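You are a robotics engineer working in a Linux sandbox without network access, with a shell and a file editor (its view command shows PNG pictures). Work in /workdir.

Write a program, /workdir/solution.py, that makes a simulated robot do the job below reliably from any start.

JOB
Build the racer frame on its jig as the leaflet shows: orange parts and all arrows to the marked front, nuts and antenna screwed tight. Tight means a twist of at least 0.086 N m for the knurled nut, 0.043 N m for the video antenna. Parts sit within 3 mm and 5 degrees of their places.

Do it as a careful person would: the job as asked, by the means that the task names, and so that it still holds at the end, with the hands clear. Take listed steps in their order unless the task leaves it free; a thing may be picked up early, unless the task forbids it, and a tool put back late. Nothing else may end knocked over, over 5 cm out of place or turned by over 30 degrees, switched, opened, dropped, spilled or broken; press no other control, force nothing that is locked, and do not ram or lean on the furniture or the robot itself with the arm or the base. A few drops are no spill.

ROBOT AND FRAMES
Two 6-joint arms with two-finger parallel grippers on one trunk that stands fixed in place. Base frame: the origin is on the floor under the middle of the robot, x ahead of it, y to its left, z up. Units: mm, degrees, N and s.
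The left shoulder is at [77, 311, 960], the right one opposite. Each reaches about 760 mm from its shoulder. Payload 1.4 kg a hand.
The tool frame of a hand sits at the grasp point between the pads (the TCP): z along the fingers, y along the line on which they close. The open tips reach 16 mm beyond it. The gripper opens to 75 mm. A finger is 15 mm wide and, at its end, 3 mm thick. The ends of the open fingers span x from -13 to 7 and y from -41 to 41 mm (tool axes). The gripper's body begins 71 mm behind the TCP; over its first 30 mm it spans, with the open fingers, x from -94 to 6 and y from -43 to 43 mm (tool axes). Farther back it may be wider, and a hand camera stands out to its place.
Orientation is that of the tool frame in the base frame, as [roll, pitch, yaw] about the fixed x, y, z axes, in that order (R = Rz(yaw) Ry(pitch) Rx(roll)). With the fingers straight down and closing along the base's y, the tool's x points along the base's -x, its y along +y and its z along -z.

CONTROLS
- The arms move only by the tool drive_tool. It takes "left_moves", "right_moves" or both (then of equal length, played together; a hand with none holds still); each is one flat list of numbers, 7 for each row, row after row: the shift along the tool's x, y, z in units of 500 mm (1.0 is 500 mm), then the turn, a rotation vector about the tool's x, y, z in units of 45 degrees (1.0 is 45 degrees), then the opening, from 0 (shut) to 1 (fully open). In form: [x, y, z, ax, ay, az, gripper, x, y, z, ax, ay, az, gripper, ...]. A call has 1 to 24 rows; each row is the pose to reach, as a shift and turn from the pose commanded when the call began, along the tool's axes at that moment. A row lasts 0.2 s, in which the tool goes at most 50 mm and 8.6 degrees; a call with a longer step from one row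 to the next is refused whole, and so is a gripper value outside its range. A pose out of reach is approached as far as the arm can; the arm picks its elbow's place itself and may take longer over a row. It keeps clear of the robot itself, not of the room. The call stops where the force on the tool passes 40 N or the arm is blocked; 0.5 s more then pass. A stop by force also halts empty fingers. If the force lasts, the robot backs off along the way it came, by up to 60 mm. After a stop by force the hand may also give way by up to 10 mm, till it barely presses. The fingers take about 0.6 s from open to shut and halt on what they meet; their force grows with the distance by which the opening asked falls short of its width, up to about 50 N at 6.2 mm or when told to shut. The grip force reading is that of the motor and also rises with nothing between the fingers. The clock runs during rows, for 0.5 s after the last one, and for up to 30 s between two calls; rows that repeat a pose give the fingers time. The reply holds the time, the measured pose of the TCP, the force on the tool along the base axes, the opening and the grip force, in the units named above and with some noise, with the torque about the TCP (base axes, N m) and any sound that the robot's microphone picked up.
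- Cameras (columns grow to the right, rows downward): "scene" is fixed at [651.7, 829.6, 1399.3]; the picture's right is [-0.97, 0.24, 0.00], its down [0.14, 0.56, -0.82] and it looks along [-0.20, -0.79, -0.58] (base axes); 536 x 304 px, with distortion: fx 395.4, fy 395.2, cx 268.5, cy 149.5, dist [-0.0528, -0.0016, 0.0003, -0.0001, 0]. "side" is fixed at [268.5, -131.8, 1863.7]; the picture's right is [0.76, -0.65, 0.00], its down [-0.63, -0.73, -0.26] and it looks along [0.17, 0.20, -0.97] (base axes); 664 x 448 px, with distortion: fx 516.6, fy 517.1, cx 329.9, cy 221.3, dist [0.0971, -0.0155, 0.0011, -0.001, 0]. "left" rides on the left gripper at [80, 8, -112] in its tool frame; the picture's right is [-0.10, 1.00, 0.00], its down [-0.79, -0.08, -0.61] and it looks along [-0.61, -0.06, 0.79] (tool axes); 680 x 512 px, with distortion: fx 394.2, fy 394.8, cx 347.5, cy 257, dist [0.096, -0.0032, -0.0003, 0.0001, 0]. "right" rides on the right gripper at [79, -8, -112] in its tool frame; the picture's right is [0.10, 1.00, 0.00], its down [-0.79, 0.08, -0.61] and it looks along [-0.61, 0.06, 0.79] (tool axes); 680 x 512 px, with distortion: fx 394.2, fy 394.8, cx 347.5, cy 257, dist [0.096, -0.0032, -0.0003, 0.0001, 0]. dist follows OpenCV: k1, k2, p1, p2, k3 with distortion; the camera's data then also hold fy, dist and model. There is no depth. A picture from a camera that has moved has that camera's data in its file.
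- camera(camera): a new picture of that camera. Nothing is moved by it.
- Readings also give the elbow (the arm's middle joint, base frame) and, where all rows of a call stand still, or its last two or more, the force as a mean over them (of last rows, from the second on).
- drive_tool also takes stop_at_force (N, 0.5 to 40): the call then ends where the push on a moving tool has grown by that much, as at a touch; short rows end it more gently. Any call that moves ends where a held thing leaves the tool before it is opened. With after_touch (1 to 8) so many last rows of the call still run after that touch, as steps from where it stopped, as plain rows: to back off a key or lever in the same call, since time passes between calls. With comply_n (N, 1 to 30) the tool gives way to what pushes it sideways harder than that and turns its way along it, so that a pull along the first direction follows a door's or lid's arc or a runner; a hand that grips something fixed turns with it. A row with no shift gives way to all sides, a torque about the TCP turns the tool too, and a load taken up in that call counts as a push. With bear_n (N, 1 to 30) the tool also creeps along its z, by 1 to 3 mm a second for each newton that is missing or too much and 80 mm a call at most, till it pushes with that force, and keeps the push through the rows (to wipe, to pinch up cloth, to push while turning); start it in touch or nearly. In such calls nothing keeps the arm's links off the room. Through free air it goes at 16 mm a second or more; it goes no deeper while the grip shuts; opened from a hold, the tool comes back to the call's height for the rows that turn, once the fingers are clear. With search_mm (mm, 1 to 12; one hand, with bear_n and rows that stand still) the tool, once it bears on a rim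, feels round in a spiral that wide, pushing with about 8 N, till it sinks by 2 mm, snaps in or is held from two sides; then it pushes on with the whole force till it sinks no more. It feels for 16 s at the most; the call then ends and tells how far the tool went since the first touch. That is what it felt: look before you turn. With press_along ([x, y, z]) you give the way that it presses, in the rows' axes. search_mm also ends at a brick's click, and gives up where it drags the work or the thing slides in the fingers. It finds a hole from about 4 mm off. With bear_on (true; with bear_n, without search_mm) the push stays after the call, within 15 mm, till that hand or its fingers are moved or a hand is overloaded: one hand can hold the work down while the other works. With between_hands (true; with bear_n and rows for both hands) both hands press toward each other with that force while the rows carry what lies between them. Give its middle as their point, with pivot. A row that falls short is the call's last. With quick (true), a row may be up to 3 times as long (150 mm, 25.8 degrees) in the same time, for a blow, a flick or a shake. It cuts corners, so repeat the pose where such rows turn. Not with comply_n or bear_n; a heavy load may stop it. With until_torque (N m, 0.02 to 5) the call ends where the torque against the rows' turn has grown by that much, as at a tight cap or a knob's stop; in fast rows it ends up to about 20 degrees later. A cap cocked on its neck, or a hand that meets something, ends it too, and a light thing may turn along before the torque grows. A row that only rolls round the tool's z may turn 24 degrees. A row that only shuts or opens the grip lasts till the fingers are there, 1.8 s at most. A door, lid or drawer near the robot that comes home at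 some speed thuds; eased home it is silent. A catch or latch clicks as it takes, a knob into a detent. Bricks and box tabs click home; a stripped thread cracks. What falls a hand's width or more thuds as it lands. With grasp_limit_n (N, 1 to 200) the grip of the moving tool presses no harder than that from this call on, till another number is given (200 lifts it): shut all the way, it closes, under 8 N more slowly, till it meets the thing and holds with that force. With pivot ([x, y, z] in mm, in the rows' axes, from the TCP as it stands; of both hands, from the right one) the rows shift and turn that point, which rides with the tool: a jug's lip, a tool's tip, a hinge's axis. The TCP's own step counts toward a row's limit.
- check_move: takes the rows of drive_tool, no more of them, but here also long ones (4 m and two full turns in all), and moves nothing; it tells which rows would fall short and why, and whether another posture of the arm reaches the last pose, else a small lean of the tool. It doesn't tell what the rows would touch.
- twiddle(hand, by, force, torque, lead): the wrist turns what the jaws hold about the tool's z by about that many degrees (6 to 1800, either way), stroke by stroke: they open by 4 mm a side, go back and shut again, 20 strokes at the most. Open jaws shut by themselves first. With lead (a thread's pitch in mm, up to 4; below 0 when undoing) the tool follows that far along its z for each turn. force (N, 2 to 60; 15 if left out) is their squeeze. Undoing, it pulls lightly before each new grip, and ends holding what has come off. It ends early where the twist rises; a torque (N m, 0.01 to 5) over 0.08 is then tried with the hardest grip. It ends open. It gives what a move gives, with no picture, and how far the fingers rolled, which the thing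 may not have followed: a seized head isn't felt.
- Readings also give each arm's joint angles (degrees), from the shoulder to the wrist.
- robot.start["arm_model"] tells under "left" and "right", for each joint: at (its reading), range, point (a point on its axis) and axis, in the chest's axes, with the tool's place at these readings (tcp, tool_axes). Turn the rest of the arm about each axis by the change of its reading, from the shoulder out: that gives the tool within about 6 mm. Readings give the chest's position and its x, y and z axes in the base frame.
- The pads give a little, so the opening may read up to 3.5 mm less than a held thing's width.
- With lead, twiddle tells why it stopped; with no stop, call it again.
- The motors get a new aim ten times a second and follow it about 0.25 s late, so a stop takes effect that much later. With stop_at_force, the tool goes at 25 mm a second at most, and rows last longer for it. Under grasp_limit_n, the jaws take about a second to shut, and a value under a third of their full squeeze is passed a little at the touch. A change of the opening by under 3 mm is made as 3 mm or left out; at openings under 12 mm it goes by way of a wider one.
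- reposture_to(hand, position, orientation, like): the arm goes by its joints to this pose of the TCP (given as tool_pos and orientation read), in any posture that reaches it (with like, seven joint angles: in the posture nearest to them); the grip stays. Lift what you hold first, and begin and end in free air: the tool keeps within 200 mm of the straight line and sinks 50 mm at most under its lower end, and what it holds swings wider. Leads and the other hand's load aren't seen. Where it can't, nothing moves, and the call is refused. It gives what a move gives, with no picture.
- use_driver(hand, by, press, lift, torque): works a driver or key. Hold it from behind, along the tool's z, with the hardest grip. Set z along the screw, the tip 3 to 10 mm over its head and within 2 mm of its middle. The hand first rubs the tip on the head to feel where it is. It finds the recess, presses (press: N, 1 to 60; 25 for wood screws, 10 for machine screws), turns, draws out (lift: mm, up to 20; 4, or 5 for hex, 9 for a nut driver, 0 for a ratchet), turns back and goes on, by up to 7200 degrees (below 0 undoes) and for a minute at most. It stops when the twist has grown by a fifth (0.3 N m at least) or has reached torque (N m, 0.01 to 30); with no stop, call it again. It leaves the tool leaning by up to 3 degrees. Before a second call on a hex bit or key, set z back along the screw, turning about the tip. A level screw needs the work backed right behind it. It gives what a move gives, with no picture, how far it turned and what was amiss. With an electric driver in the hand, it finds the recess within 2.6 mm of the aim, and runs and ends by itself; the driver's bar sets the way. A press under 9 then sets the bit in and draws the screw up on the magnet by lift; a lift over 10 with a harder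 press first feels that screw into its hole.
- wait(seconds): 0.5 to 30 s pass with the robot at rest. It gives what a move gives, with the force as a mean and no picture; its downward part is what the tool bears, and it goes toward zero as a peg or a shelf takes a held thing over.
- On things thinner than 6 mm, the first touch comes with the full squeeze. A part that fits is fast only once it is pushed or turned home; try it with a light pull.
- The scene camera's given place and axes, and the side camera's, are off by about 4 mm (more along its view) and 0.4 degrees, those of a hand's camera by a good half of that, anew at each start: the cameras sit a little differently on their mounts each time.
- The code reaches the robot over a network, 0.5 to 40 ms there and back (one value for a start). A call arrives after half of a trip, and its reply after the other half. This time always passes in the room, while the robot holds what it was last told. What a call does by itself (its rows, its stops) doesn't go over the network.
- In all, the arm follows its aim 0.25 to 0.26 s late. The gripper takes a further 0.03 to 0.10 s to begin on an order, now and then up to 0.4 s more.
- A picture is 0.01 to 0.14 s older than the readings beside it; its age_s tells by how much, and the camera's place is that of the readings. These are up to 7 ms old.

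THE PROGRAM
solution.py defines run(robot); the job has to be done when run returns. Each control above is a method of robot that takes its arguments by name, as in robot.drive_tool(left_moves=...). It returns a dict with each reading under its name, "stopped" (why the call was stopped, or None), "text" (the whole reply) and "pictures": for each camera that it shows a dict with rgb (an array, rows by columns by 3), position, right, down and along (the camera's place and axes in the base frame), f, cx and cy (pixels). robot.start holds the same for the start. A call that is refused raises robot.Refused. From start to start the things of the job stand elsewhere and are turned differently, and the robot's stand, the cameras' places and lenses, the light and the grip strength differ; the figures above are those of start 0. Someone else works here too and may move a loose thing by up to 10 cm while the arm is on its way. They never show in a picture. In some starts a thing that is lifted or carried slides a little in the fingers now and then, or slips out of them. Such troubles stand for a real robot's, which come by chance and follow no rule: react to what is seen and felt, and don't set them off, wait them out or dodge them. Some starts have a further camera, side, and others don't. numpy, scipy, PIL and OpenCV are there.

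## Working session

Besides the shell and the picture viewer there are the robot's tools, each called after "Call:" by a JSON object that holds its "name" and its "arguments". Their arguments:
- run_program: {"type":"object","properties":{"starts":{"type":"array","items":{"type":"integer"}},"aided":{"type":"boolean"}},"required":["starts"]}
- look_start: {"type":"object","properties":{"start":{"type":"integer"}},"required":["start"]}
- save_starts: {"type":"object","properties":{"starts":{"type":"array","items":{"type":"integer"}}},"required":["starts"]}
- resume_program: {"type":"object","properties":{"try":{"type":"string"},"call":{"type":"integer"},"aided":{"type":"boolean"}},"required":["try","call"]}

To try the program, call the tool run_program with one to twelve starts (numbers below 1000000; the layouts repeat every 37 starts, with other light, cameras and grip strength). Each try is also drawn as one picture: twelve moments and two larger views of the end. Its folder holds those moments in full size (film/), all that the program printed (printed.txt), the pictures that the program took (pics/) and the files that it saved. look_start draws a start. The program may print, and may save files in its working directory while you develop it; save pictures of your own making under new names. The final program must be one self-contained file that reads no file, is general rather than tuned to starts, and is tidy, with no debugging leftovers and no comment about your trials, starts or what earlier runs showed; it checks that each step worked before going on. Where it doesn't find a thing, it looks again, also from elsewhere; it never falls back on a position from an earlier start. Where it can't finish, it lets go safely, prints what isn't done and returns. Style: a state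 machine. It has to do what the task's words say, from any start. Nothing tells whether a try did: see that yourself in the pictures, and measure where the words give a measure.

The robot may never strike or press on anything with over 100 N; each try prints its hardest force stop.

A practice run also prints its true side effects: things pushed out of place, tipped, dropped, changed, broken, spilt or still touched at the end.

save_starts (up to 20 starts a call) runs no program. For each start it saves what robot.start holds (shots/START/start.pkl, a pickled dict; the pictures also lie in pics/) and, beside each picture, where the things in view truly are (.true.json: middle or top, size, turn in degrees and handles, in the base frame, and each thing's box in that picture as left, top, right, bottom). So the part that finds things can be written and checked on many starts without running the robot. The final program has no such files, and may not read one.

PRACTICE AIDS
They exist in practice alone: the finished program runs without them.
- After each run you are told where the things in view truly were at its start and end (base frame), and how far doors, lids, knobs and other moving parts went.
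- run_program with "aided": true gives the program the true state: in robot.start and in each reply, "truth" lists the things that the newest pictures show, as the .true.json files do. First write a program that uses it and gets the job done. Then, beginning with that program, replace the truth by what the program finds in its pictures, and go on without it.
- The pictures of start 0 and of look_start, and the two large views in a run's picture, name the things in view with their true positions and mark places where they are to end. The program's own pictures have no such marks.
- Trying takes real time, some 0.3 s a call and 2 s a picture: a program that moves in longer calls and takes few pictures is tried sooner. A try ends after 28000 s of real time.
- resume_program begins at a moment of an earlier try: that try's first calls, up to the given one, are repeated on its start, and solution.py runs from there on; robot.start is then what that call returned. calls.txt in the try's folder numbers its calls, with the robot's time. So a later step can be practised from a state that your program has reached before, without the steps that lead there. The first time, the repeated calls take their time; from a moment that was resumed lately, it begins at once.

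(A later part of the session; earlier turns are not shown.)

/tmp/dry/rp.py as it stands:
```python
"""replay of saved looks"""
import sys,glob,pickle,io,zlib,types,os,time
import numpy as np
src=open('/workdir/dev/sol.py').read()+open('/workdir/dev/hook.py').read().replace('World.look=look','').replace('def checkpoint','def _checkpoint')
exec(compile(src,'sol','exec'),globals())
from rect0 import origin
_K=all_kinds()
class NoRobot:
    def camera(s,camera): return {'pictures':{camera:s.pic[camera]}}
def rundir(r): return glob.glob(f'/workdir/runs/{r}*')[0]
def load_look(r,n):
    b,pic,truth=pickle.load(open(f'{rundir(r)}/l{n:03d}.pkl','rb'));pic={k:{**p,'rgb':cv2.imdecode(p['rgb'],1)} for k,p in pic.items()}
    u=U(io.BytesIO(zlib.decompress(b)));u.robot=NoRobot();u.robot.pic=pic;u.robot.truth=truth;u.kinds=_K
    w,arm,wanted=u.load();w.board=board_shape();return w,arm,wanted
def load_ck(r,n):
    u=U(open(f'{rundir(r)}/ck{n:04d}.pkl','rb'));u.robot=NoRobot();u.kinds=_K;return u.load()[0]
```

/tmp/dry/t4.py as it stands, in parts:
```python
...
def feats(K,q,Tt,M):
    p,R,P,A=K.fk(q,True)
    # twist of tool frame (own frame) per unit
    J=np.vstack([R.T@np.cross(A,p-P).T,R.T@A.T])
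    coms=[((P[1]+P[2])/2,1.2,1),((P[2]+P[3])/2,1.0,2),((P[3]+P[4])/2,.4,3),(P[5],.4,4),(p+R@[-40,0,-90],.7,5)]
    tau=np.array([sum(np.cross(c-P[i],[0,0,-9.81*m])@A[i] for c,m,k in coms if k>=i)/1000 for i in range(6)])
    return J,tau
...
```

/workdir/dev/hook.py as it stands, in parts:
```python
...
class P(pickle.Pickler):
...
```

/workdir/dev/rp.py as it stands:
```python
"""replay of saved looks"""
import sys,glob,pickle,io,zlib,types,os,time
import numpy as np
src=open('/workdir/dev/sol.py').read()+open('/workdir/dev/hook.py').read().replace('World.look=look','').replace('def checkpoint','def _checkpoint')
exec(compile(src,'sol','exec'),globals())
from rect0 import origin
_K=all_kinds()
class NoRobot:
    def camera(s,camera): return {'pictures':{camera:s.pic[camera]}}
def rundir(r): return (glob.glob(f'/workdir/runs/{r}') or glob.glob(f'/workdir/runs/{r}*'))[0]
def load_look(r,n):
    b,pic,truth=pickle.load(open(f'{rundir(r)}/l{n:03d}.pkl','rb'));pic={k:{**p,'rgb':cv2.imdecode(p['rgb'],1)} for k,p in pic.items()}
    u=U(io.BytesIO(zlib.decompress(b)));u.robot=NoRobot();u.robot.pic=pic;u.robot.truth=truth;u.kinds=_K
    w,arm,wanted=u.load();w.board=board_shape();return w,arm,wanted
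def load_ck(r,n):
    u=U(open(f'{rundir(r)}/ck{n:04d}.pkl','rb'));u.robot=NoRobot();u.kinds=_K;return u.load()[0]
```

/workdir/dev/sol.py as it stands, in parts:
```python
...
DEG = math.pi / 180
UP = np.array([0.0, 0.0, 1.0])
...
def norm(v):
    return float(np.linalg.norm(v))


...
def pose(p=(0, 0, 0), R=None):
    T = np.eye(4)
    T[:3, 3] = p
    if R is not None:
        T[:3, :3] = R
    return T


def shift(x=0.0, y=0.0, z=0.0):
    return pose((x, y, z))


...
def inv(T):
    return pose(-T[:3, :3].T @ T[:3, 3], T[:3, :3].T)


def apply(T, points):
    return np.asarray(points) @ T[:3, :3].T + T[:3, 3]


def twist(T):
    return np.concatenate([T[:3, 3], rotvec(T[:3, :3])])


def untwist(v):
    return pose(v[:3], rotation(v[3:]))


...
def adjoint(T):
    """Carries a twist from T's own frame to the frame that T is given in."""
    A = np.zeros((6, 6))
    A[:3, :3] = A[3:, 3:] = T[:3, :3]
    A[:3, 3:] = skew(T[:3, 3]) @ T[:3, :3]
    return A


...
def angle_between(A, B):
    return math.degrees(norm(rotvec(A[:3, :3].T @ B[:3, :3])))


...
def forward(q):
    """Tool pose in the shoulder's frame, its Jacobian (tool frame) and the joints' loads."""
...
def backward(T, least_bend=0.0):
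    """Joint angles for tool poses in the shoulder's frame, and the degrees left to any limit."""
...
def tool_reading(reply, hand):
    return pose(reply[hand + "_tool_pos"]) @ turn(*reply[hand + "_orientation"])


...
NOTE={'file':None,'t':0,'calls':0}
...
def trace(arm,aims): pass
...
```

```bash
cd /workdir/dev; cat > km1.py <<'EOF'
from rp import *
NOTE['print']=0
D=pickle.load(open('km.pkl','rb'))
def data(r,hand):
    out=[]
    for x in D[r]:
        if x['hand']!=hand or np.sqrt(np.trace(x['cov'][:3,:3]))>0.9: continue
        if out and norm(out[-1]['read'][:3,3]-x['read'][:3,3])<10 and angle_between(out[-1]['read'],x['read'])<4: continue
        x['q']=backward(x['read'])[0];out.append(x)
    return out
W=np.array([1,1,1,250,250,250.])
def fit(xs,feats,iters=4):
    """feats(q,load,x)-> list of (6-vector of joint features, prior sd)"""
    n=len(feats(xs[0]['q'],np.zeros(6),xs[0]));p=np.zeros(12+6*n)
    sd=np.r_[[8]*3,[.6*DEG]*3,[.4]*3,[.25*DEG]*3,np.concatenate([np.full(6,s*DEG) for _,s in feats(xs[0]['q'],np.zeros(6),xs[0])])]
    w=np.ones(len(xs))
    for it in range(iters):
        A=[];b=[]
        for x in xs:
            load=forward(x['q']+p[12:18])[2];F=[f for f,_ in feats(x['q'],load,x)]
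            T,J,_=forward(x['q']+sum(f*p[12+6*i:18+6*i] for i,f in enumerate(F)))
            M=x['stand']@untwist(p[:6])@T@untwist(p[6:12])
            A.append(W[:,None]*np.hstack([adjoint(inv(T)),np.eye(6)]+[J*f for f in F]));b.append(W*twist(inv(M)@x['T']))
        A=np.array(A);b=np.array(b);res=np.linalg.norm(b,axis=1)
        if it>1: w=1/np.sqrt(1+(res/3)**2)
        AA=(A*w[:,None,None]).reshape(-1,len(p))/.6;bb=(b*w[:,None]).ravel()/.6
        p=p+np.linalg.solve(AA.T@AA+np.diag(sd**-2.),AA.T@bb-p/sd**2)
    return p,b
one=np.ones(6)
M={'base':lambda q,l,x:[(one,2.2),(l,.5)],
   'lash':lambda q,l,x:[(one,2.2),(l,.5),(np.tanh(l/.1),.5)],
   'gear':lambda q,l,x:[(one,2.2),(l,.5),(q,.7)],
   'harm':lambda q,l,x:[(one,2.2),(l,.5),(np.sin(q),.7),(np.cos(q),.7)],
   'lag':lambda q,l,x:[(one,2.2),(l,.5),((backward(x['aim'])[0]-q)/DEG,.5)],
}
if __name__=='__main__':
    for r in list(D)[int(sys.argv[1])::2]:
        for hand in('left','right'):
            xs=data(r,hand)
            if len(xs)<15: continue
            s=f'{r[-8:]} {hand:5s} n{len(xs):3d}'
            for k,f in M.items():
                p,b=fit(xs,f,5);res=np.linalg.norm(b,axis=1);s+=f' | {k} {np.sqrt((res**2).mean()):.2f} {res.max():4.1f}'
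            print(s,flush=True)
EOF
(timeout 560 python3 km1.py 0 > /tmp/k0.txt 2>&1 & timeout 560 python3 km1.py 1 > /tmp/k1.txt 2>&1; wait); cat /tmp/k0.txt /tmp/k1.txt
```

```text
start100 left  n 31 | base 0.94  1.7 | lash 0.94  1.7 | gear 0.89  1.5 | harm 0.86  1.5 | lag 0.92  1.8
start100 right n155 | base 1.15  3.7 | lash 1.14  3.6 | gear 1.04  3.6 | harm 1.01  3.2 | lag 1.04  3.3
_start76 left  n 36 | base 1.34  2.7 | lash 1.35  2.8 | gear 1.10  2.0 | harm 1.06  1.9 | lag 1.20  1.9
_start76 right n154 | base 0.94  2.0 | lash 0.94  2.0 | gear 0.90  2.5 | harm 0.89  2.5 | lag 0.85  1.8
_start81 left  n115 | base 1.19  2.5 | lash 1.19  2.6 | gear 1.12  2.0 | harm 1.10  2.0 | lag 1.09  2.5
_start81 right n100 | base 1.21  2.8 | lash 1.21  2.7 | gear 1.10  2.2 | harm 1.05  1.9 | lag 1.02  2.5
_start83 left  n 59 | base 1.04  2.6 | lash 1.05  2.6 | gear 0.97  2.2 | harm 0.96  2.2 | lag 0.87  1.5
_start83 right n138 | base 0.93  1.8 | lash 0.92  1.8 | gear 0.92  1.9 | harm 0.90  1.9 | lag 0.81  1.6
_start87 left  n 26 | base 0.91  1.4 | lash 0.84  1.2 | gear 0.89  1.3 | harm 0.84  1.3 | lag 0.87  1.4
_start87 right n148 | base 1.08  2.4 | lash 1.06  2.5 | gear 0.99  2.0 | harm 0.92  1.9 | lag 0.97  2.1
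_start94 left  n153 | base 1.09  2.9 | lash 1.08  2.9 | gear 1.06  2.9 | harm 1.05  2.7 | lag 0.97  2.5
_start94 right n 62 | base 1.94  7.6 | lash 1.93  7.7 | gear 1.56  6.4 | harm 1.37  5.3 | lag 1.91  7.6
start122 left  n119 | base 1.31  2.6 | lash 1.28  2.6 | gear 1.24  2.2 | harm 1.22  2.3 | lag 1.23  2.6
start122 right n 79 | base 1.14  2.1 | lash 1.11  2.0 | gear 1.09  2.1 | harm 1.07  2.0 | lag 1.04  2.0
start129 left  n 57 | base 1.31  2.8 | lash 1.24  2.5 | gear 1.23  2.5 | harm 1.12  2.5 | lag 1.25  2.7
start129 right n120 | base 0.89  1.9 | lash 0.86  1.8 | gear 0.87  1.9 | harm 0.86  1.8 | lag 0.86  1.9
start133 left  n 67 | base 0.99  2.1 | lash 0.99  2.1 | gear 0.98  1.9 | harm 0.96  1.8 | lag 0.91  1.7
start133 right n105 | base 1.00  1.7 | lash 0.97  1.7 | gear 0.93  1.8 | harm 0.92  1.8 | lag 0.97  1.7
start136 left  n 34 | base 1.07  2.1 | lash 1.07  2.2 | gear 0.93  1.7 | harm 0.89  1.5 | lag 1.00  2.1
start136 right n165 | base 0.94  2.0 | lash 0.94  2.0 | gear 0.93  2.0 | harm 0.92  2.0 | lag 0.83  2.1
start141 left  n 35 | base 0.91  1.7 | lash 0.84  1.6 | gear 0.88  1.6 | harm 0.81  1.4 | lag 0.88  1.8
start141 right n131 | base 0.87  1.9 | lash 0.86  1.8 | gear 0.86  2.0 | harm 0.83  1.8 | lag 0.82  1.8
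start144 left  n 87 | base 4.32 18.1 | lash 4.31 18.1 | gear 4.10 18.8 | harm 4.08 19.4 | lag 4.28 18.3
start144 right n115 | base 1.57  4.8 | lash 1.56  4.8 | gear 1.42  4.5 | harm 1.37  4.1 | lag 1.51  4.4
start101 left  n 62 | base 0.99  2.1 | lash 0.95  1.6 | gear 0.93  1.9 | harm 0.92  1.9 | lag 0.92  1.9
start101 right n 45 | base 0.77  1.4 | lash 0.76  1.3 | gear 0.70  1.3 | harm 0.68  1.4 | lag 0.69  1.6
_start78 left  n105 | base 1.11  2.0 | lash 1.09  2.0 | gear 1.01  2.0 | harm 0.97  2.0 | lag 1.06  2.1
_start78 right n 86 | base 0.89  1.6 | lash 0.88  1.7 | gear 0.83  1.7 | harm 0.82  1.6 | lag 0.86  1.6
_start82 left  n 53 | base 0.84  1.6 | lash 0.83  1.7 | gear 0.81  1.5 | harm 0.79  1.4 | lag 0.79  1.6
_start82 right n142 | base 0.87  1.8 | lash 0.87  1.8 | gear 0.85  2.1 | harm 0.85  2.0 | lag 0.83  2.0
_start86 left  n133 | base 1.75  3.5 | lash 1.72  3.6 | gear 1.51  3.2 | harm 1.41  2.8 | lag 1.66  3.3
_start86 right n 55 | base 0.96  1.7 | lash 0.93  1.6 | gear 0.94  1.7 | harm 0.90  1.5 | lag 0.84  1.5
_start89 left  n 42 | base 1.07  2.2 | lash 1.03  2.2 | gear 1.05  2.2 | harm 1.03  2.3 | lag 0.93  1.7
_start89 right n137 | base 0.83  1.6 | lash 0.80  1.6 | gear 0.81  1.5 | harm 0.78  1.5 | lag 0.78  1.5
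_start98 left  n 96 | base 1.04  2.0 | lash 1.02  2.1 | gear 1.00  1.9 | harm 0.99  1.9 | lag 1.02  2.0
_start98 right n 73 | base 1.35  3.8 | lash 1.34  3.7 | gear 1.23  3.4 | harm 1.12  2.8 | lag 1.29  4.2
start125 left  n 71 | base 1.05  1.8 | lash 1.03  2.0 | gear 1.02  1.9 | harm 1.01  1.9 | lag 0.91  2.1
start125 right n 89 | base 0.90  1.5 | lash 0.90  1.4 | gear 0.84  1.6 | harm 0.83  1.6 | lag 0.84  1.6
start130 left  n 37 | base 2.18  6.0 | lash 2.18  6.1 | gear 1.72  4.3 | harm 1.47  3.6 | lag 2.11  5.5
start130 right n132 | base 0.87  2.0 | lash 0.86  1.9 | gear 0.87  1.9 | harm 0.86  1.8 | lag 0.84  2.2
start134 left  n 46 | base 1.03  2.2 | lash 1.03  2.2 | gear 1.03  2.3 | harm 1.00  2.2 | lag 1.00  2.5
start134 right n126 | base 2.35 15.8 | lash 2.34 15.8 | gear 2.21 15.5 | harm 1.98 14.6 | lag 2.32 16.5
start139 left  n 96 | base 0.95  1.8 | lash 0.93  1.9 | gear 0.93  1.9 | harm 0.93  1.9 | lag 0.85  1.9
start139 right n 80 | base 1.00  1.7 | lash 0.98  1.6 | gear 0.94  1.6 | harm 0.88  1.6 | lag 0.91  1.6
start143 left  n 37 | base 0.95  1.6 | lash 0.86  1.5 | gear 0.92  1.5 | harm 0.91  1.5 | lag 0.93  1.5
start143 right n118 | base 1.01  1.7 | lash 0.99  1.7 | gear 0.98  1.7 | harm 0.95  1.6 | lag 0.94  1.9
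start146 left  n 40 | base 0.96  1.5 | lash 0.96  1.6 | gear 0.95  1.6 | harm 0.90  1.4 | lag 0.91  1.6
start146 right n119 | base 0.95  2.7 | lash 0.94  2.7 | gear 0.91  2.4 | harm 0.88  2.1 | lag 0.91  2.4
```

```bash
cd /workdir/dev; cat > km2.py <<'EOF'
from km1 import *
np.set_printoptions(precision=1,suppress=True,linewidth=200)
r,hand=sys.argv[1:3];xs=data(r,hand);p,b=fit(xs,M['base'],6)
print('stand',p[:3],p[3:6]/DEG,'hand',p[6:9],p[9:12]/DEG,'off',p[12:18]/DEG,'flex',p[18:]/DEG)
for x,e in zip(xs,b):
    if len(sys.argv)>3 and norm(e)<float(sys.argv[3]): continue
    J=forward(x['q'])[1];dq=np.linalg.solve(J,e/W)/DEG
    print(x['n'],'q',(x['q']/DEG).round().astype(int),'res',e[:3],e[3:]/250/DEG,'dq',dq,'innov %.1f'%norm(W*twist(inv(x['before'])@x['T'])),(x['held'] or '')[:5])
EOF
python3 km2.py 028_start144 left
```

```text
stand [-29.6   3.4   6.8] [ 0.2 -0.7 -0.1] hand [-0.1 -0.  -0.4] [0.1 0.1 0. ] off [-0.9  0.2 -1.6 -6.1  1.8  0.2] flex [ 0.   0.   0.2  0.5  0.8 -0. ]
5 q [-30  32  79  71   0  31] res [-1.8  0.1  1. ] [ 0.1  0.  -0.1] dq [ 0.2  0.3 -0.3 -0.1 -0.1 -0.1] innov 3.0 
6 q [ -3  57  61  39 -24 -35] res [-1.2 -1.7  0.1] [-0.2  0.2  0.1] dq [-0.3 -0.2  0.1 -0.   0.3  0.1] innov 8.1 
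7 q [ -3  61  60  37 -25 -35] res [-0.7 -1.5 -0.1] [-0.1  0.   0.2] dq [-0.2 -0.3  0.4 -0.2  0.2 -0. ] innov 1.2 
8 q [ -3  63  61  34 -25 -35] res [-0.8 -1.3 -0.5] [-0.1  0.   0.2] dq [-0.2 -0.3  0.4 -0.2  0.2  0. ] innov 0.6 
9 q [ -3  61  60  38 -24 -35] res [-0.6 -1.5 -0.2] [-0.1  0.1  0.2] dq [-0.2 -0.3  0.5 -0.3  0.2  0. ] innov 0.5 blue 
10 q [-27  46  89  39  32  68] res [-0.4  0.1  0.6] [-0.1  0.  -0. ] dq [ 0.1  0.2 -0.2  0.2  0.   0. ] innov 1.0 blue 
11 q [-27  45  87  44  32  69] res [-0.3 -0.4  0.7] [-0.1  0.   0. ] dq [ 0.1  0.2 -0.3  0.1  0.  -0. ] innov 0.6 
21 q [-12  53  47  51 -22 -25] res [1.5 0.5 1.1] [-0.1 -0.1 -0. ] dq [ 0.  -0.4  1.1 -0.9  0.1  0. ] innov 0.4 
37 q [ -9  48  78  61  -8 -80] res [-1.5  0.3  0. ] [-0.  -0.1  0.1] dq [-0.2  0.1 -0.1  0.  -0.1  0.1] innov 3.1 
38 q [ -8  49  80  56  -8 -81] res [-1.3 -0.  -0.1] [ 0.  -0.   0.1] dq [-0.2  0.  -0.1  0.1 -0.   0.1] innov 0.6 
39 q [ -8  51  81  53  -8 -81] res [-1.4 -0.3 -0.3] [ 0. -0.  0.] dq [-0.2 -0.  -0.   0.1 -0.   0.1] innov 0.5 
40 q [ -8  49  81  57  -8 -81] res [-1.  -0.2 -0.2] [0. 0. 0.] dq [-0.1 -0.  -0.   0.1  0.   0.1] innov 0.6 blue 
41 q [-18  49  82  50  -1   3] res [ 0.2  0.6 -0.1] [-0.  -0.  -0.1] dq [ 0.1 -0.1  0.1 -0.1  0.1  0. ] innov 1.4 blue 
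42 q [-18  47  82  51   0   4] res [0.1 0.1 0.1] [-0.  -0.1 -0.1] dq [ 0.  -0.1  0.1 -0.1  0.   0.1] innov 0.6 
43 q [-10  36 105  17 -33 -41] res [-0.6 -0.3  0. ] [-0.   0.1  0.2] dq [-0.1 -0.1 -0.   0.   0.1 -0. ] innov 1.6 
44 q [-10  39 107  11 -33 -41] res [-0.4 -0.8 -0.2] [0.  0.2 0.1] dq [-0.2 -0.1  0.   0.2  0.2 -0. ] innov 1.0 
45 q [-10  41 109   7 -33 -41] res [-0.7 -1.1 -0.7] [-0.   0.2  0.1] dq [-0.2 -0.3  0.1  0.2  0.2 -0. ] innov 0.6 
46 q [-10  38 108  12 -33 -41] res [-0.5 -0.5 -0.4] [0.  0.1 0.2] dq [-0.1 -0.1 -0.   0.2  0.1 -0.2] innov 0.7 blue 
47 q [-20  59  56  32  12  17] res [-0.3  0.3  0. ] [-0.1  0.   0.1] dq [ 0.   0.1 -0.2  0.2  0.1 -0.1] innov 1.7 blue 
51 q [-21  61  55  32  12  17] res [-0.5  1.  -0.6] [-0.1 -0.1 -0. ] dq [ 0.1 -0.2  0.2 -0.1  0.  -0.1] innov 0.6 blue 
55 q [-21  62  56  29  12  16] res [-0.6  1.3 -0.9] [-0.1 -0.1 -0. ] dq [ 0.1 -0.3  0.4 -0.1  0.  -0.1] innov 0.7 blue 
57 q [-21  65  57  26  12  16] res [-0.6  1.2 -1.1] [-0.1 -0.1 -0. ] dq [ 0.1 -0.4  0.4 -0.2  0.  -0.1] innov 0.3 blue 
59 q [-21  62  53  34  12  17] res [ 0.1  0.9 -0.8] [-0.1 -0.   0. ] dq [ 0.  -0.3  0.5 -0.2  0.  -0.1] innov 0.8 
61 q [-17  25 117  23  20  44] res [ 0.6 -1.1 -0.1] [ 0.1 -0.1  0.2] dq [-0.2  0.   0.1 -0.2  0.  -0. ] innov 3.3 
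62 q [-17  28 120  18  20  44] res [ 0.6 -0.9 -0.1] [ 0.1 -0.1  0.2] dq [-0.2  0.   0.  -0.1  0.  -0. ] innov 0.5 
63 q [-17  30 120  15  20  44] res [ 0.6 -0.6 -0.3] [ 0.  -0.1  0.2] dq [-0.2 -0.   0.  -0.   0.  -0. ] innov 0.4 
64 q [-17  27 119  20  20  44] res [ 0.4 -0.4 -0.1] [-0.  -0.1  0.1] dq [-0.1  0.   0.  -0.   0.1 -0. ] innov 0.5 orang
65 q [-41  53  60  46  11  25] res [-0.8  0.7  1. ] [ 0.1 -0.1 -0.2] dq [ 0.2  0.   0.1 -0.3 -0.1 -0. ] innov 2.2 orang
67 q [-41  55  60  45  12  25] res [-0.8  1.   0.9] [ 0.2 -0.1 -0.2] dq [ 0.2 -0.   0.2 -0.4 -0.2 -0. ] innov 0.4 orang
71 q [-41  56  61  43  12  25] res [-0.4  0.4  0.4] [ 0.2 -0.1 -0.1] dq [ 0.1 -0.1  0.3 -0.4 -0.2 -0.1] innov 1.0 orang
75 q [-42  58  64  38  12  25] res [-0.5  0.7 -0. ] [ 0.2 -0.1 -0.1] dq [ 0.1 -0.2  0.4 -0.4 -0.1 -0.1] innov 0.9 orang
77 q [-42  55  59  46  12  25] res [-0.4  0.9  0.7] [ 0.2 -0.  -0.1] dq [ 0.2 -0.1  0.3 -0.3 -0.2 -0. ] innov 0.7 
79 q [-11  55  61  56  18  55] res [ 1.4 -0.9  0.1] [-0.  -0.   0.1] dq [-0.2  0.1 -0.   0.   0.   0.1] innov 2.3 
80 q [-11  56  65  51  18  55] res [ 1.2 -1.1 -0.4] [-0.  -0.1  0.1] dq [-0.2  0.1 -0.1  0.1  0.1  0.2] innov 0.5 
81 q [-11  58  67  48  18  55] res [ 1.  -0.9 -0.7] [-0.  -0.1  0.1] dq [-0.2  0.  -0.   0.1  0.1  0.1] innov 0.4 
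82 q [-11  56  66  51  18  55] res [ 1.2 -0.9 -0.7] [-0.  -0.1  0.1] dq [-0.2  0.  -0.1  0.1  0.1  0.2] innov 0.2 orang
83 q [-20  45  75  58 -25 -66] res [0.8 1.3 0.1] [-0.2  0.  -0.1] dq [ 0.1  0.1 -0.1 -0.1  0.1  0.1] innov 2.1 orang
87 q [-20  46  76  56 -25 -67] res [0.6 0.9 0. ] [-0.  -0.1 -0.1] dq [ 0.1  0.1 -0.2  0.  -0.  -0. ] innov 0.5 orang
93 q [-20  47  77  54 -25 -67] res [-0.1  0.5  0.1] [ 0.  -0.1 -0. ] dq [ 0.   0.1 -0.2  0.1 -0.1 -0. ] innov 0.5 orang
97 q [-20  49  80  49 -25 -67] res [ 0.   0.3 -0.2] [-0.  -0.1  0. ] dq [ 0.1  0.  -0.1  0.  -0.1 -0.1] innov 0.5 orang
99 q [-20  45  75  58 -25 -67] res [0.3 0.6 0.4] [ 0. -0. -0.] dq [ 0.1  0.2 -0.2  0.  -0.  -0. ] innov 0.7 
105 q [  5  45  64  50 -45 -53] res [-0.3  0.4  1.4] [-0.1  0.1  0.2] dq [-0.2  0.1  0.  -0.3  0.2  0.1] innov 1.2 
127 q [  5  44  67  48 -45 -53] res [-0.7  1.2  1.2] [-0.2 -0.   0.1] dq [-0.1  0.1 -0.1 -0.4  0.2  0.2] innov 0.5 
143 q [ -7  55  44  60 -33 -45] res [ 2.  -1.2  1. ] [-0.1 -0.1  0.1] dq [-0.  -1.   2.3 -1.4 -0.  -0. ] innov 14.3 
159 q [ -4  46  65  54 -48 -60] res [0.5 1.  1. ] [-0.1 -0.1  0.1] dq [ 0.   0.1  0.2 -0.5 -0.   0.1] innov 3.2 
179 q [ -3  47  63  72 -52 -84] res [-0.   0.5  1.1] [0.1 0.  0. ] dq [-0.1  0.2 -0.2 -0.   0.   0.1] innov 1.6 
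205 q [-23  42  94  43 -43 -79] res [ 0.8  0.5 -0.3] [-0.2 -0.1 -0.2] dq [ 0.2  0.   0.1 -0.2 -0.1  0.1] innov 2.3 
206 q [-23  45  95  39 -43 -79] res [ 0.4  0.1 -0.8] [-0.1 -0.1 -0.2] dq [ 0.2 -0.1  0.1 -0.1 -0.1  0.1] innov 0.8 
207 q [-23  47  95  37 -43 -79] res [ 0.5 -0.3 -0.9] [-0.1 -0.1 -0.2] dq [ 0.2 -0.1  0.2 -0.1 -0.1  0.1] innov 0.5 
208 q [-23  44  93  42 -43 -80] res [ 0.5 -0.3 -0.5] [-0.  -0.1 -0.1] dq [ 0.1 -0.   0.1  0.  -0.1 -0. ] innov 0.6 knurl
209 q [-29  58  56  41  25  37] res [-0.4  0.7  0.5] [ 0.1 -0.  -0.1] dq [ 0.1 -0.1  0.3 -0.3 -0.1 -0.1] innov 1.7 knurl
211 q [-30  59  57  38  26  38] res [-0.4  0.7  0.4] [ 0.1 -0.1 -0.1] dq [ 0.1 -0.2  0.5 -0.4 -0.1 -0.1] innov 0.2 knurl
215 q [-30  60  58  37  26  38] res [-0.6  0.8  0.4] [ 0.2 -0.1 -0.1] dq [ 0.1 -0.3  0.6 -0.5 -0.1 -0.1] innov 0.2 knurl
217 q [-17  70  34  59 -37 -55] res [ 4.8 -8.2 -2.8] [-0.3 -0.1  0.3] dq [ 0.1 -7.1 14.2 -7.4  0.  -0.2] innov 12.7 
218 q [-20  66  40  51 -24 -34] res [ 4.7 -3.5 -1.9] [-0.2 -0.1  0.2] dq [ 0.  -3.4  6.9 -3.7  0.1 -0.1] innov 5.2 
219 q [-29  68  35  58  24  43] res [-11.1  -5.   -8.1] [ 1.4 -1.6 -1.1] dq [ 0.  -1.  -0.4 -0.9  0.   0.1] innov 20.4 
220 q [-20  60  46  50 -23 -34] res [ 0.5 -0.7 -0.3] [0.2 0.2 0.1] dq [-0.   0.1 -0.3  0.5 -0.1 -0.2] innov 17.8 
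222 q [-20  63  45  50 -26 -38] res [ 0.4 -2.3 -0.6] [0.3 0.2 0.2] dq [-0.1 -0.3  0.5  0.2 -0.1 -0.2] innov 1.7 
223 q [-28  63  45  50  22  38] res [ 0.4 -0.1 -0.2] [-0.   0.1  0.1] dq [-0.   0.  -0.1  0.1 -0.  -0.1] innov 3.1 
224 q [-29  66  45  49  23  39] res [ 1.5  1.2 -0.7] [0.  0.2 0. ] dq [ 0.  -0.7  1.3 -0.5 -0.1  0. ] innov 2.0 
227 q [-29  66  38  57  23  39] res [ 2.7  2.7 -0.6] [-0.2  0.4 -0.1] dq [ 0.1 -1.   2.1 -0.6 -0.1  0.2] innov 2.2 
228 q [-20  64  45  50 -26 -38] res [ 0.5 -2.4 -0.5] [0.4 0.2 0. ] dq [-0.1 -0.2  0.3  0.3 -0.1 -0.1] innov 6.2 
229 q [-28  62  48  46  20  33] res [ 0.3 -0.  -1.8] [-0.1  0.3 -0.1] dq [-0.   0.1 -0.6  0.9 -0.1  0.3] innov 2.9 
230 q [-28  64  50  43  20  33] res [ 0.3  0.3 -0.9] [-0.2  0.3 -0.2] dq [-0.   0.1 -0.5  0.7  0.   0.3] innov 1.2 
242 q [-12  50  50  65 -37 -55] res [-0.1  1.1  0.6] [-0.1  0.1  0. ] dq [-0.   0.4 -0.7  0.2  0.2  0. ] innov 1.3 
275 q [-33  31 111  24  20  45] res [-0.5  0.3  0.6] [-0.1  0.1 -0.2] dq [ 0.1  0.1 -0.1  0.  -0.1  0.1] innov 1.3 
276 q [-33  34 113  19  21  45] res [-0.6  0.8  0.6] [-0.1  0.1 -0.2] dq [ 0.2  0.1 -0.   0.  -0.1  0. ] innov 0.5 
277 q [-33  36 113  16  21  45] res [-0.4  0.9  0.4] [-0.   0.1 -0.2] dq [ 0.2 -0.   0.  -0.  -0.1 -0. ] innov 0.4 
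278 q [-33  33 113  20  21  44] res [-0.4  0.9  0.6] [-0.1  0.2 -0.1] dq [ 0.2  0.1 -0.1  0.1 -0.1 -0.1] innov 0.5 knurl
279 q [-29  50  69  40  13  26] res [-0.6 -1.2  0.1] [ 0.2 -0.   0. ] dq [-0.   0.1 -0.3  0.  -0.2 -0. ] innov 2.9 knurl
283 q [-29  51  70  39  12  26] res [-0.2 -1.3 -0.3] [ 0.2 -0.1  0.1] dq [-0.1 -0.  -0.  -0.1 -0.2 -0. ] innov 0.3 knurl
289 q [-21  68  37  72 -30 -70] res [ 2.4 -7.3  0.2] [ 0.2 -0.1  0.2] dq [ 0.  -3.9  7.8 -3.7 -0.1 -0.3] innov 6.4 
290 q [-23  66  37  69 -22 -53] res [ 6.  -6.3  0. ] [ 0.1  0.2 -0. ] dq [ 0.1 -4.1  8.4 -4.   0.  -0.1] innov 3.8 
291 q [-29  68  34  75  20  62] res [-3.1 -3.8 -8.3] [ 1.7 -0.7 -0.7] dq [-0.2 -2.3  2.7 -2.2 -0.1  0.2] innov 14.8 
292 q [-24  63  38  69 -20 -52] res [ 2.2 -2.4  0.1] [0.2 0.2 0.1] dq [ 0.  -1.   2.  -0.7  0.  -0.2] innov 13.1 
294 q [-24  63  39  68 -22 -52] res [ 1.8 -3.2  0.1] [0.3 0.2 0.2] dq [-0.1 -1.1  2.2 -0.8  0.  -0.3] innov 1.2 
295 q [-29  64  39  69  17  52] res [-1.1 -0.9 -2.2] [ 0.2 -0.2 -0.3] dq [-0.  -0.2 -0.2  0.1 -0.   0.3] innov 4.5 
296 q [-29  64  44  65  18  52] res [ 2.9  1.9 -0.3] [-0.2  0.1 -0.2] dq [-0.1 -1.1  2.3 -1.   0.1  0.4] innov 5.6 
298 q [-24  78  14  84 -21 -52] res [ 0.4 -1.5 -0.5] [ 0.1  0.1 -0.1] dq [ 6.5e-02 -5.1e+14  1.0e+15 -5.3e+14 -1.3e-02  2.7e-02] innov 7.6 
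302 q [-28  67  34  74  20  60] res [ 2.7  2.6 -8.2] [-0.1  0.3 -1.9] dq [-0.3 -2.5  3.3 -0.5 -0.2  2.3] innov 17.1 
303 q [-29  73  28  74  20  61] res [ 8.1 11.6 -0.9] [-0.2  0.3 -0.3] dq [ -0.1 -12.   24.2 -11.9  -0.1   0.5] innov 14.6 
306 q [-29  66  32  78  20  63] res [ 6.6 10.6  0.2] [-0.1  0.3 -0.4] dq [-0.  -8.1 16.2 -7.8 -0.2  0.5] innov 4.6 
307 q [-25  63  41  70 -24 -62] res [ 3.4  3.6 -0.2] [ 0.6 -0.2  0.9] dq [ 0.6  1.6 -2.7  1.8 -0.5 -1.7] innov 9.4 
308 q [-29  62  43  64  15  44] res [-3.   0.8  1.3] [ 0.1 -0.3  0.1] dq [ 0.3  0.2 -0.3 -0.3  0.1 -0.5] innov 8.3 
309 q [-30  59  54  56  15  43] res [-2.8 -1.3  0.8] [-0.2 -0.1  0. ] dq [ 0.1  1.1 -2.   1.   0.2 -0.1] innov 2.6 
318 q [ -4  42  56  62 -34 -48] res [-0.7  1.9  0.7] [-0.2 -0.  -0.1] dq [-0.   0.4 -0.6 -0.1  0.1  0.2] innov 2.8 
363 q [-12  38  69  50 -30 -40] res [-0.5  4.2  0.9] [-0.2 -0.2  0.1] dq [ 0.2  0.7 -1.   0.1 -0.1 -0.3] innov 3.9 
```

Call:
{"name": "save_starts", "arguments": {"starts": [144,134,86,130,94]}}

```text
shots/144: start.pkl, pics/000_scene.true.json, pics/000_right.true.json, pics/000_left.true.json, pics/000_side.true.json
shots/134: start.pkl, pics/000_scene.true.json, pics/000_right.true.json, pics/000_left.true.json, pics/000_side.true.json
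shots/86: start.pkl, pics/000_scene.true.json, pics/000_right.true.json, pics/000_left.true.json, pics/000_side.true.json
shots/130: start.pkl, pics/000_scene.true.json, pics/000_right.true.json, pics/000_left.true.json, pics/000_side.true.json
shots/94: start.pkl, pics/000_scene.true.json, pics/000_right.true.json, pics/000_left.true.json, pics/000_side.true.json
```

```bash
cd /workdir; ls runs/028_start144 | grep -v "^[fl][0-9]\|^ck" ; sed -n 565,574p runs/028_start144/calls.txt | cut -c1-400; grep "board" runs/028_start*/log.txt | grep -v look | cut -c1-120
```

```text
calls.txt
film
film.png
log.txt
pics
printed.txt
solution.py
trace.txt
565 671.7 s drive_tool
566 672.8 s drive_tool
567 673.9 s drive_tool
568 674.0 s camera
569 678.1 s drive_tool
570 678.1 s camera
571 681.1 s drive_tool
572 681.1 s camera
573 683.5 s drive_tool
574 684.8 s drive_tool
runs/028_start122/log.txt:[0 0] board 1.09 [588.99  29.01 741.51   0.    -0.     0.  ]
runs/028_start125/log.txt:[0 0] board 1.14 [536.18 -31.29 747.66  -0.     0.    -0.01]
runs/028_start129/log.txt:[0 0] board 1.15 [533.77 -21.65 739.93  -0.     0.     0.  ]
runs/028_start130/log.txt:[0 0] board 1.05 [484.32 -71.38 748.95   0.     0.    -0.01]
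runs/028_start133/log.txt:[0 0] board 1.10 [541.82  -7.39 746.02   0.    -0.     0.  ]
runs/028_start134/log.txt:[0 0] board 0.99 [483.74 -19.35 745.6    0.    -0.     0.  ]
runs/028_start136/log.txt:[0 0] board 1.14 [535.48 -77.58 747.7   -0.     0.     0.  ]
runs/028_start139/log.txt:[0 0] board 1.14 [551.34  25.04 741.57  -0.    -0.    -0.  ]
runs/028_start141/log.txt:[0 0] board 1.09 [487.21 -73.39 737.57  -0.     0.     0.  ]
runs/028_start143/log.txt:[0 0] board 1.12 [484.59 -67.64 738.43   0.     0.    -0.  ]
runs/028_start144/log.txt:[0 0] board 1.13 [540.29  24.63 747.72   0.     0.     0.  ]
runs/028_start146/log.txt:[0 0] board 1.05 [485.99 -23.91 749.49  -0.     0.    -0.  ]
```

```bash
cd /workdir/dev; cat > km3.py <<'EOF'
from rp import *
np.set_printoptions(precision=1,suppress=True,linewidth=200)
for s in (0,1,2,3,144,134,86,130,94):
    st=pickle.load(open(f'/workdir/shots/{s}/start.pkl','rb'))
    chest=pose(st["chest position"], np.array(st["chest axes"]).T)
    for hand in('left','right'):
        m=st['arm_model'][hand];P=np.array(m['point']);sh=chest@shift(P[0][0],P[0][1],P[1][2])
        q=backward(inv(sh)@tool_reading(st,hand))[0]/DEG
        print(s,hand,'sh',sh[:3,3],'q-read',q-np.array(st[hand+'_joint angles'])[[0,1,3,4,5,6]],'elbow err',np.array(st[hand+'_elbow'])-apply(sh,(20+264*np.sin(q[1]*DEG))*np.array([np.cos(q[0]*DEG),np.sin(q[0]*DEG),0])+264*np.cos(q[1]*DEG)*UP),'links',np.linalg.norm(np.diff(P,axis=0),axis=1))
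print(m)
EOF
python3 km3.py
```

```text
0 left sh [ 60.1 299.9 960. ] q-read [ 68.   0.  -0.   0. -90.  -0.] elbow err [-0.5 -0.  -0.2] links [ 45.5   0.  264.  252.2  83.9  53. ]
0 right sh [  60.3 -300.1  960. ] q-read [ -0.    0.    0.   -0.  -91.2  65. ] elbow err [-0.2 -0.1 -0.2] links [ 45.5   0.  264.  252.3  83.9  53. ]
1 left sh [ 60.  300.1 960. ] q-read [ 45.5   0.   -0.    0.  -90.   -0. ] elbow err [ 0.3 -0.7  0.1] links [ 45.5   0.  264.  252.2  83.9  52.9]
1 right sh [  60.  -299.9  960. ] q-read [ -0.    0.   -0.    0.1 -89.6 -26.1] elbow err [0.2 0.2 0.4] links [ 45.5   0.  264.  252.2  83.9  53. ]
2 left sh [ 60.1 299.9 960.1] q-read [-67.8  -0.    0.2  -0.1 -90.    0. ] elbow err [-0.1  0.  -0.7] links [ 45.5   0.  264.  252.3  83.9  53. ]
2 right sh [  60.1 -300.1  960.1] q-read [  0.   -0.1   0.1  -0.  -89.6 -26.4] elbow err [ 0.1 -0.2  0.3] links [ 45.5   0.  264.  252.3  83.9  53. ]
3 left sh [ 60.  300.  959.9] q-read [ 67.6   0.   -0.    0.1 -90.    0. ] elbow err [ 0.3 -0.2 -0.3] links [ 45.5   0.  264.  252.2  83.9  53. ]
3 right sh [  60.  -300.   959.9] q-read [ -0.1  -0.    0.1   0.  -91.2  65.3] elbow err [-0.5 -0.7  0. ] links [ 45.5   0.  264.  252.2  83.9  53. ]
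144 left sh [ 59.9 299.9 960.1] q-read [ 67.3  -0.    0.   -0.1 -90.    0. ] elbow err [ 0.1  0.3 -0.2] links [ 45.6   0.  264.  252.2  83.9  53. ]
144 right sh [  60.1 -300.1  960.1] q-read [  0.    0.    0.   -0.1 -91.4  65.2] elbow err [-0.4  0.7 -0.3] links [ 45.5   0.  264.  252.2  84.   53. ]
134 left sh [ 60.1 300.  960. ] q-read [ 57.1   0.    0.    0.  -90.    0.1] elbow err [-0.1  0.5  0.2] links [ 45.5   0.  264.  252.2  83.9  52.9]
134 right sh [  60.1 -300.   960. ] q-read [  0.   -0.1   0.1  -0.  -91.2  76.4] elbow err [-0.  -0.5 -0.1] links [ 45.5   0.  264.  252.2  83.8  53. ]
86 left sh [ 60.1 299.9 960. ] q-read [ 68.6  -0.1   0.   -0.1 -90.   -0. ] elbow err [-0.1 -0.3 -0.1] links [ 45.5   0.  264.  252.3  83.9  53. ]
86 right sh [  60.3 -300.1  960. ] q-read [ -0.   -0.1   0.1  -0.1 -91.   64.6] elbow err [-0.  -0.5 -0.1] links [ 45.5   0.  264.  252.3  83.9  53. ]
130 left sh [ 60.1 300.1 960.1] q-read [ 46.2  -0.    0.   -0.  -90.   -0. ] elbow err [0.1 0.1 0.2] links [ 45.5   0.  264.  252.2  84.   53. ]
130 right sh [  60.1 -299.9  960.1] q-read [ -0.1  -0.    0.1  -0.1 -89.4 -34. ] elbow err [-0.3  0.7 -0.3] links [ 45.5   0.  264.  252.3  83.9  53. ]
94 left sh [ 60.  299.9 960.2] q-read [ 68.1  -0.1   0.   -0.1 -90.   -0.1] elbow err [-0.1  0.4 -0.4] links [ 45.5   0.  264.  252.3  83.8  52.9]
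94 right sh [  60.  -300.1  960.2] q-read [  0.    0.1   0.1  -0.  -89.8 -65.9] elbow err [-0.3  0.4 -0.2] links [ 45.5   0.  264.  252.3  83.9  53. ]
{'at': [33.17, 19.34, 0.0, 82.74, 78.2, 89.9, 32.95], 'range': [[-148.0, 173.0], [-88.0, 118.0], [0.0, 0.0], [2.0, 175.0], [-88.0, 88.0], [2.0, 178.0], [-118.0, 118.0]], 'point': [[60.0, -300.0, -40.9], [76.7, -289.0, 0.0], [76.7, -289.0, 0.0], [149.9, -241.2, 249.1], [361.0, -103.2, 256.5], [393.7, -81.8, 182.3], [360.5, -103.5, 147.2]], 'axis': [[0.0, 0.0, 1.0], [-0.5472, 0.837, 0.0], [0.0, 0.0, 0.0], [-0.5472, 0.837, 0.0], [-0.5472, 0.837, 0.0], [-0.837, -0.5472, 0.005], [-0.0051, -0.0013, -1.0]], 'slides': [False, False, False, False, False, False, False], 'tcp': [315.8, -103.8, 16.4], 'tool_axes': [[-1.0, -0.004, 0.0051], [-0.004, 1.0, -0.0013], [-0.0051, -0.0013, -1.0]]}
```

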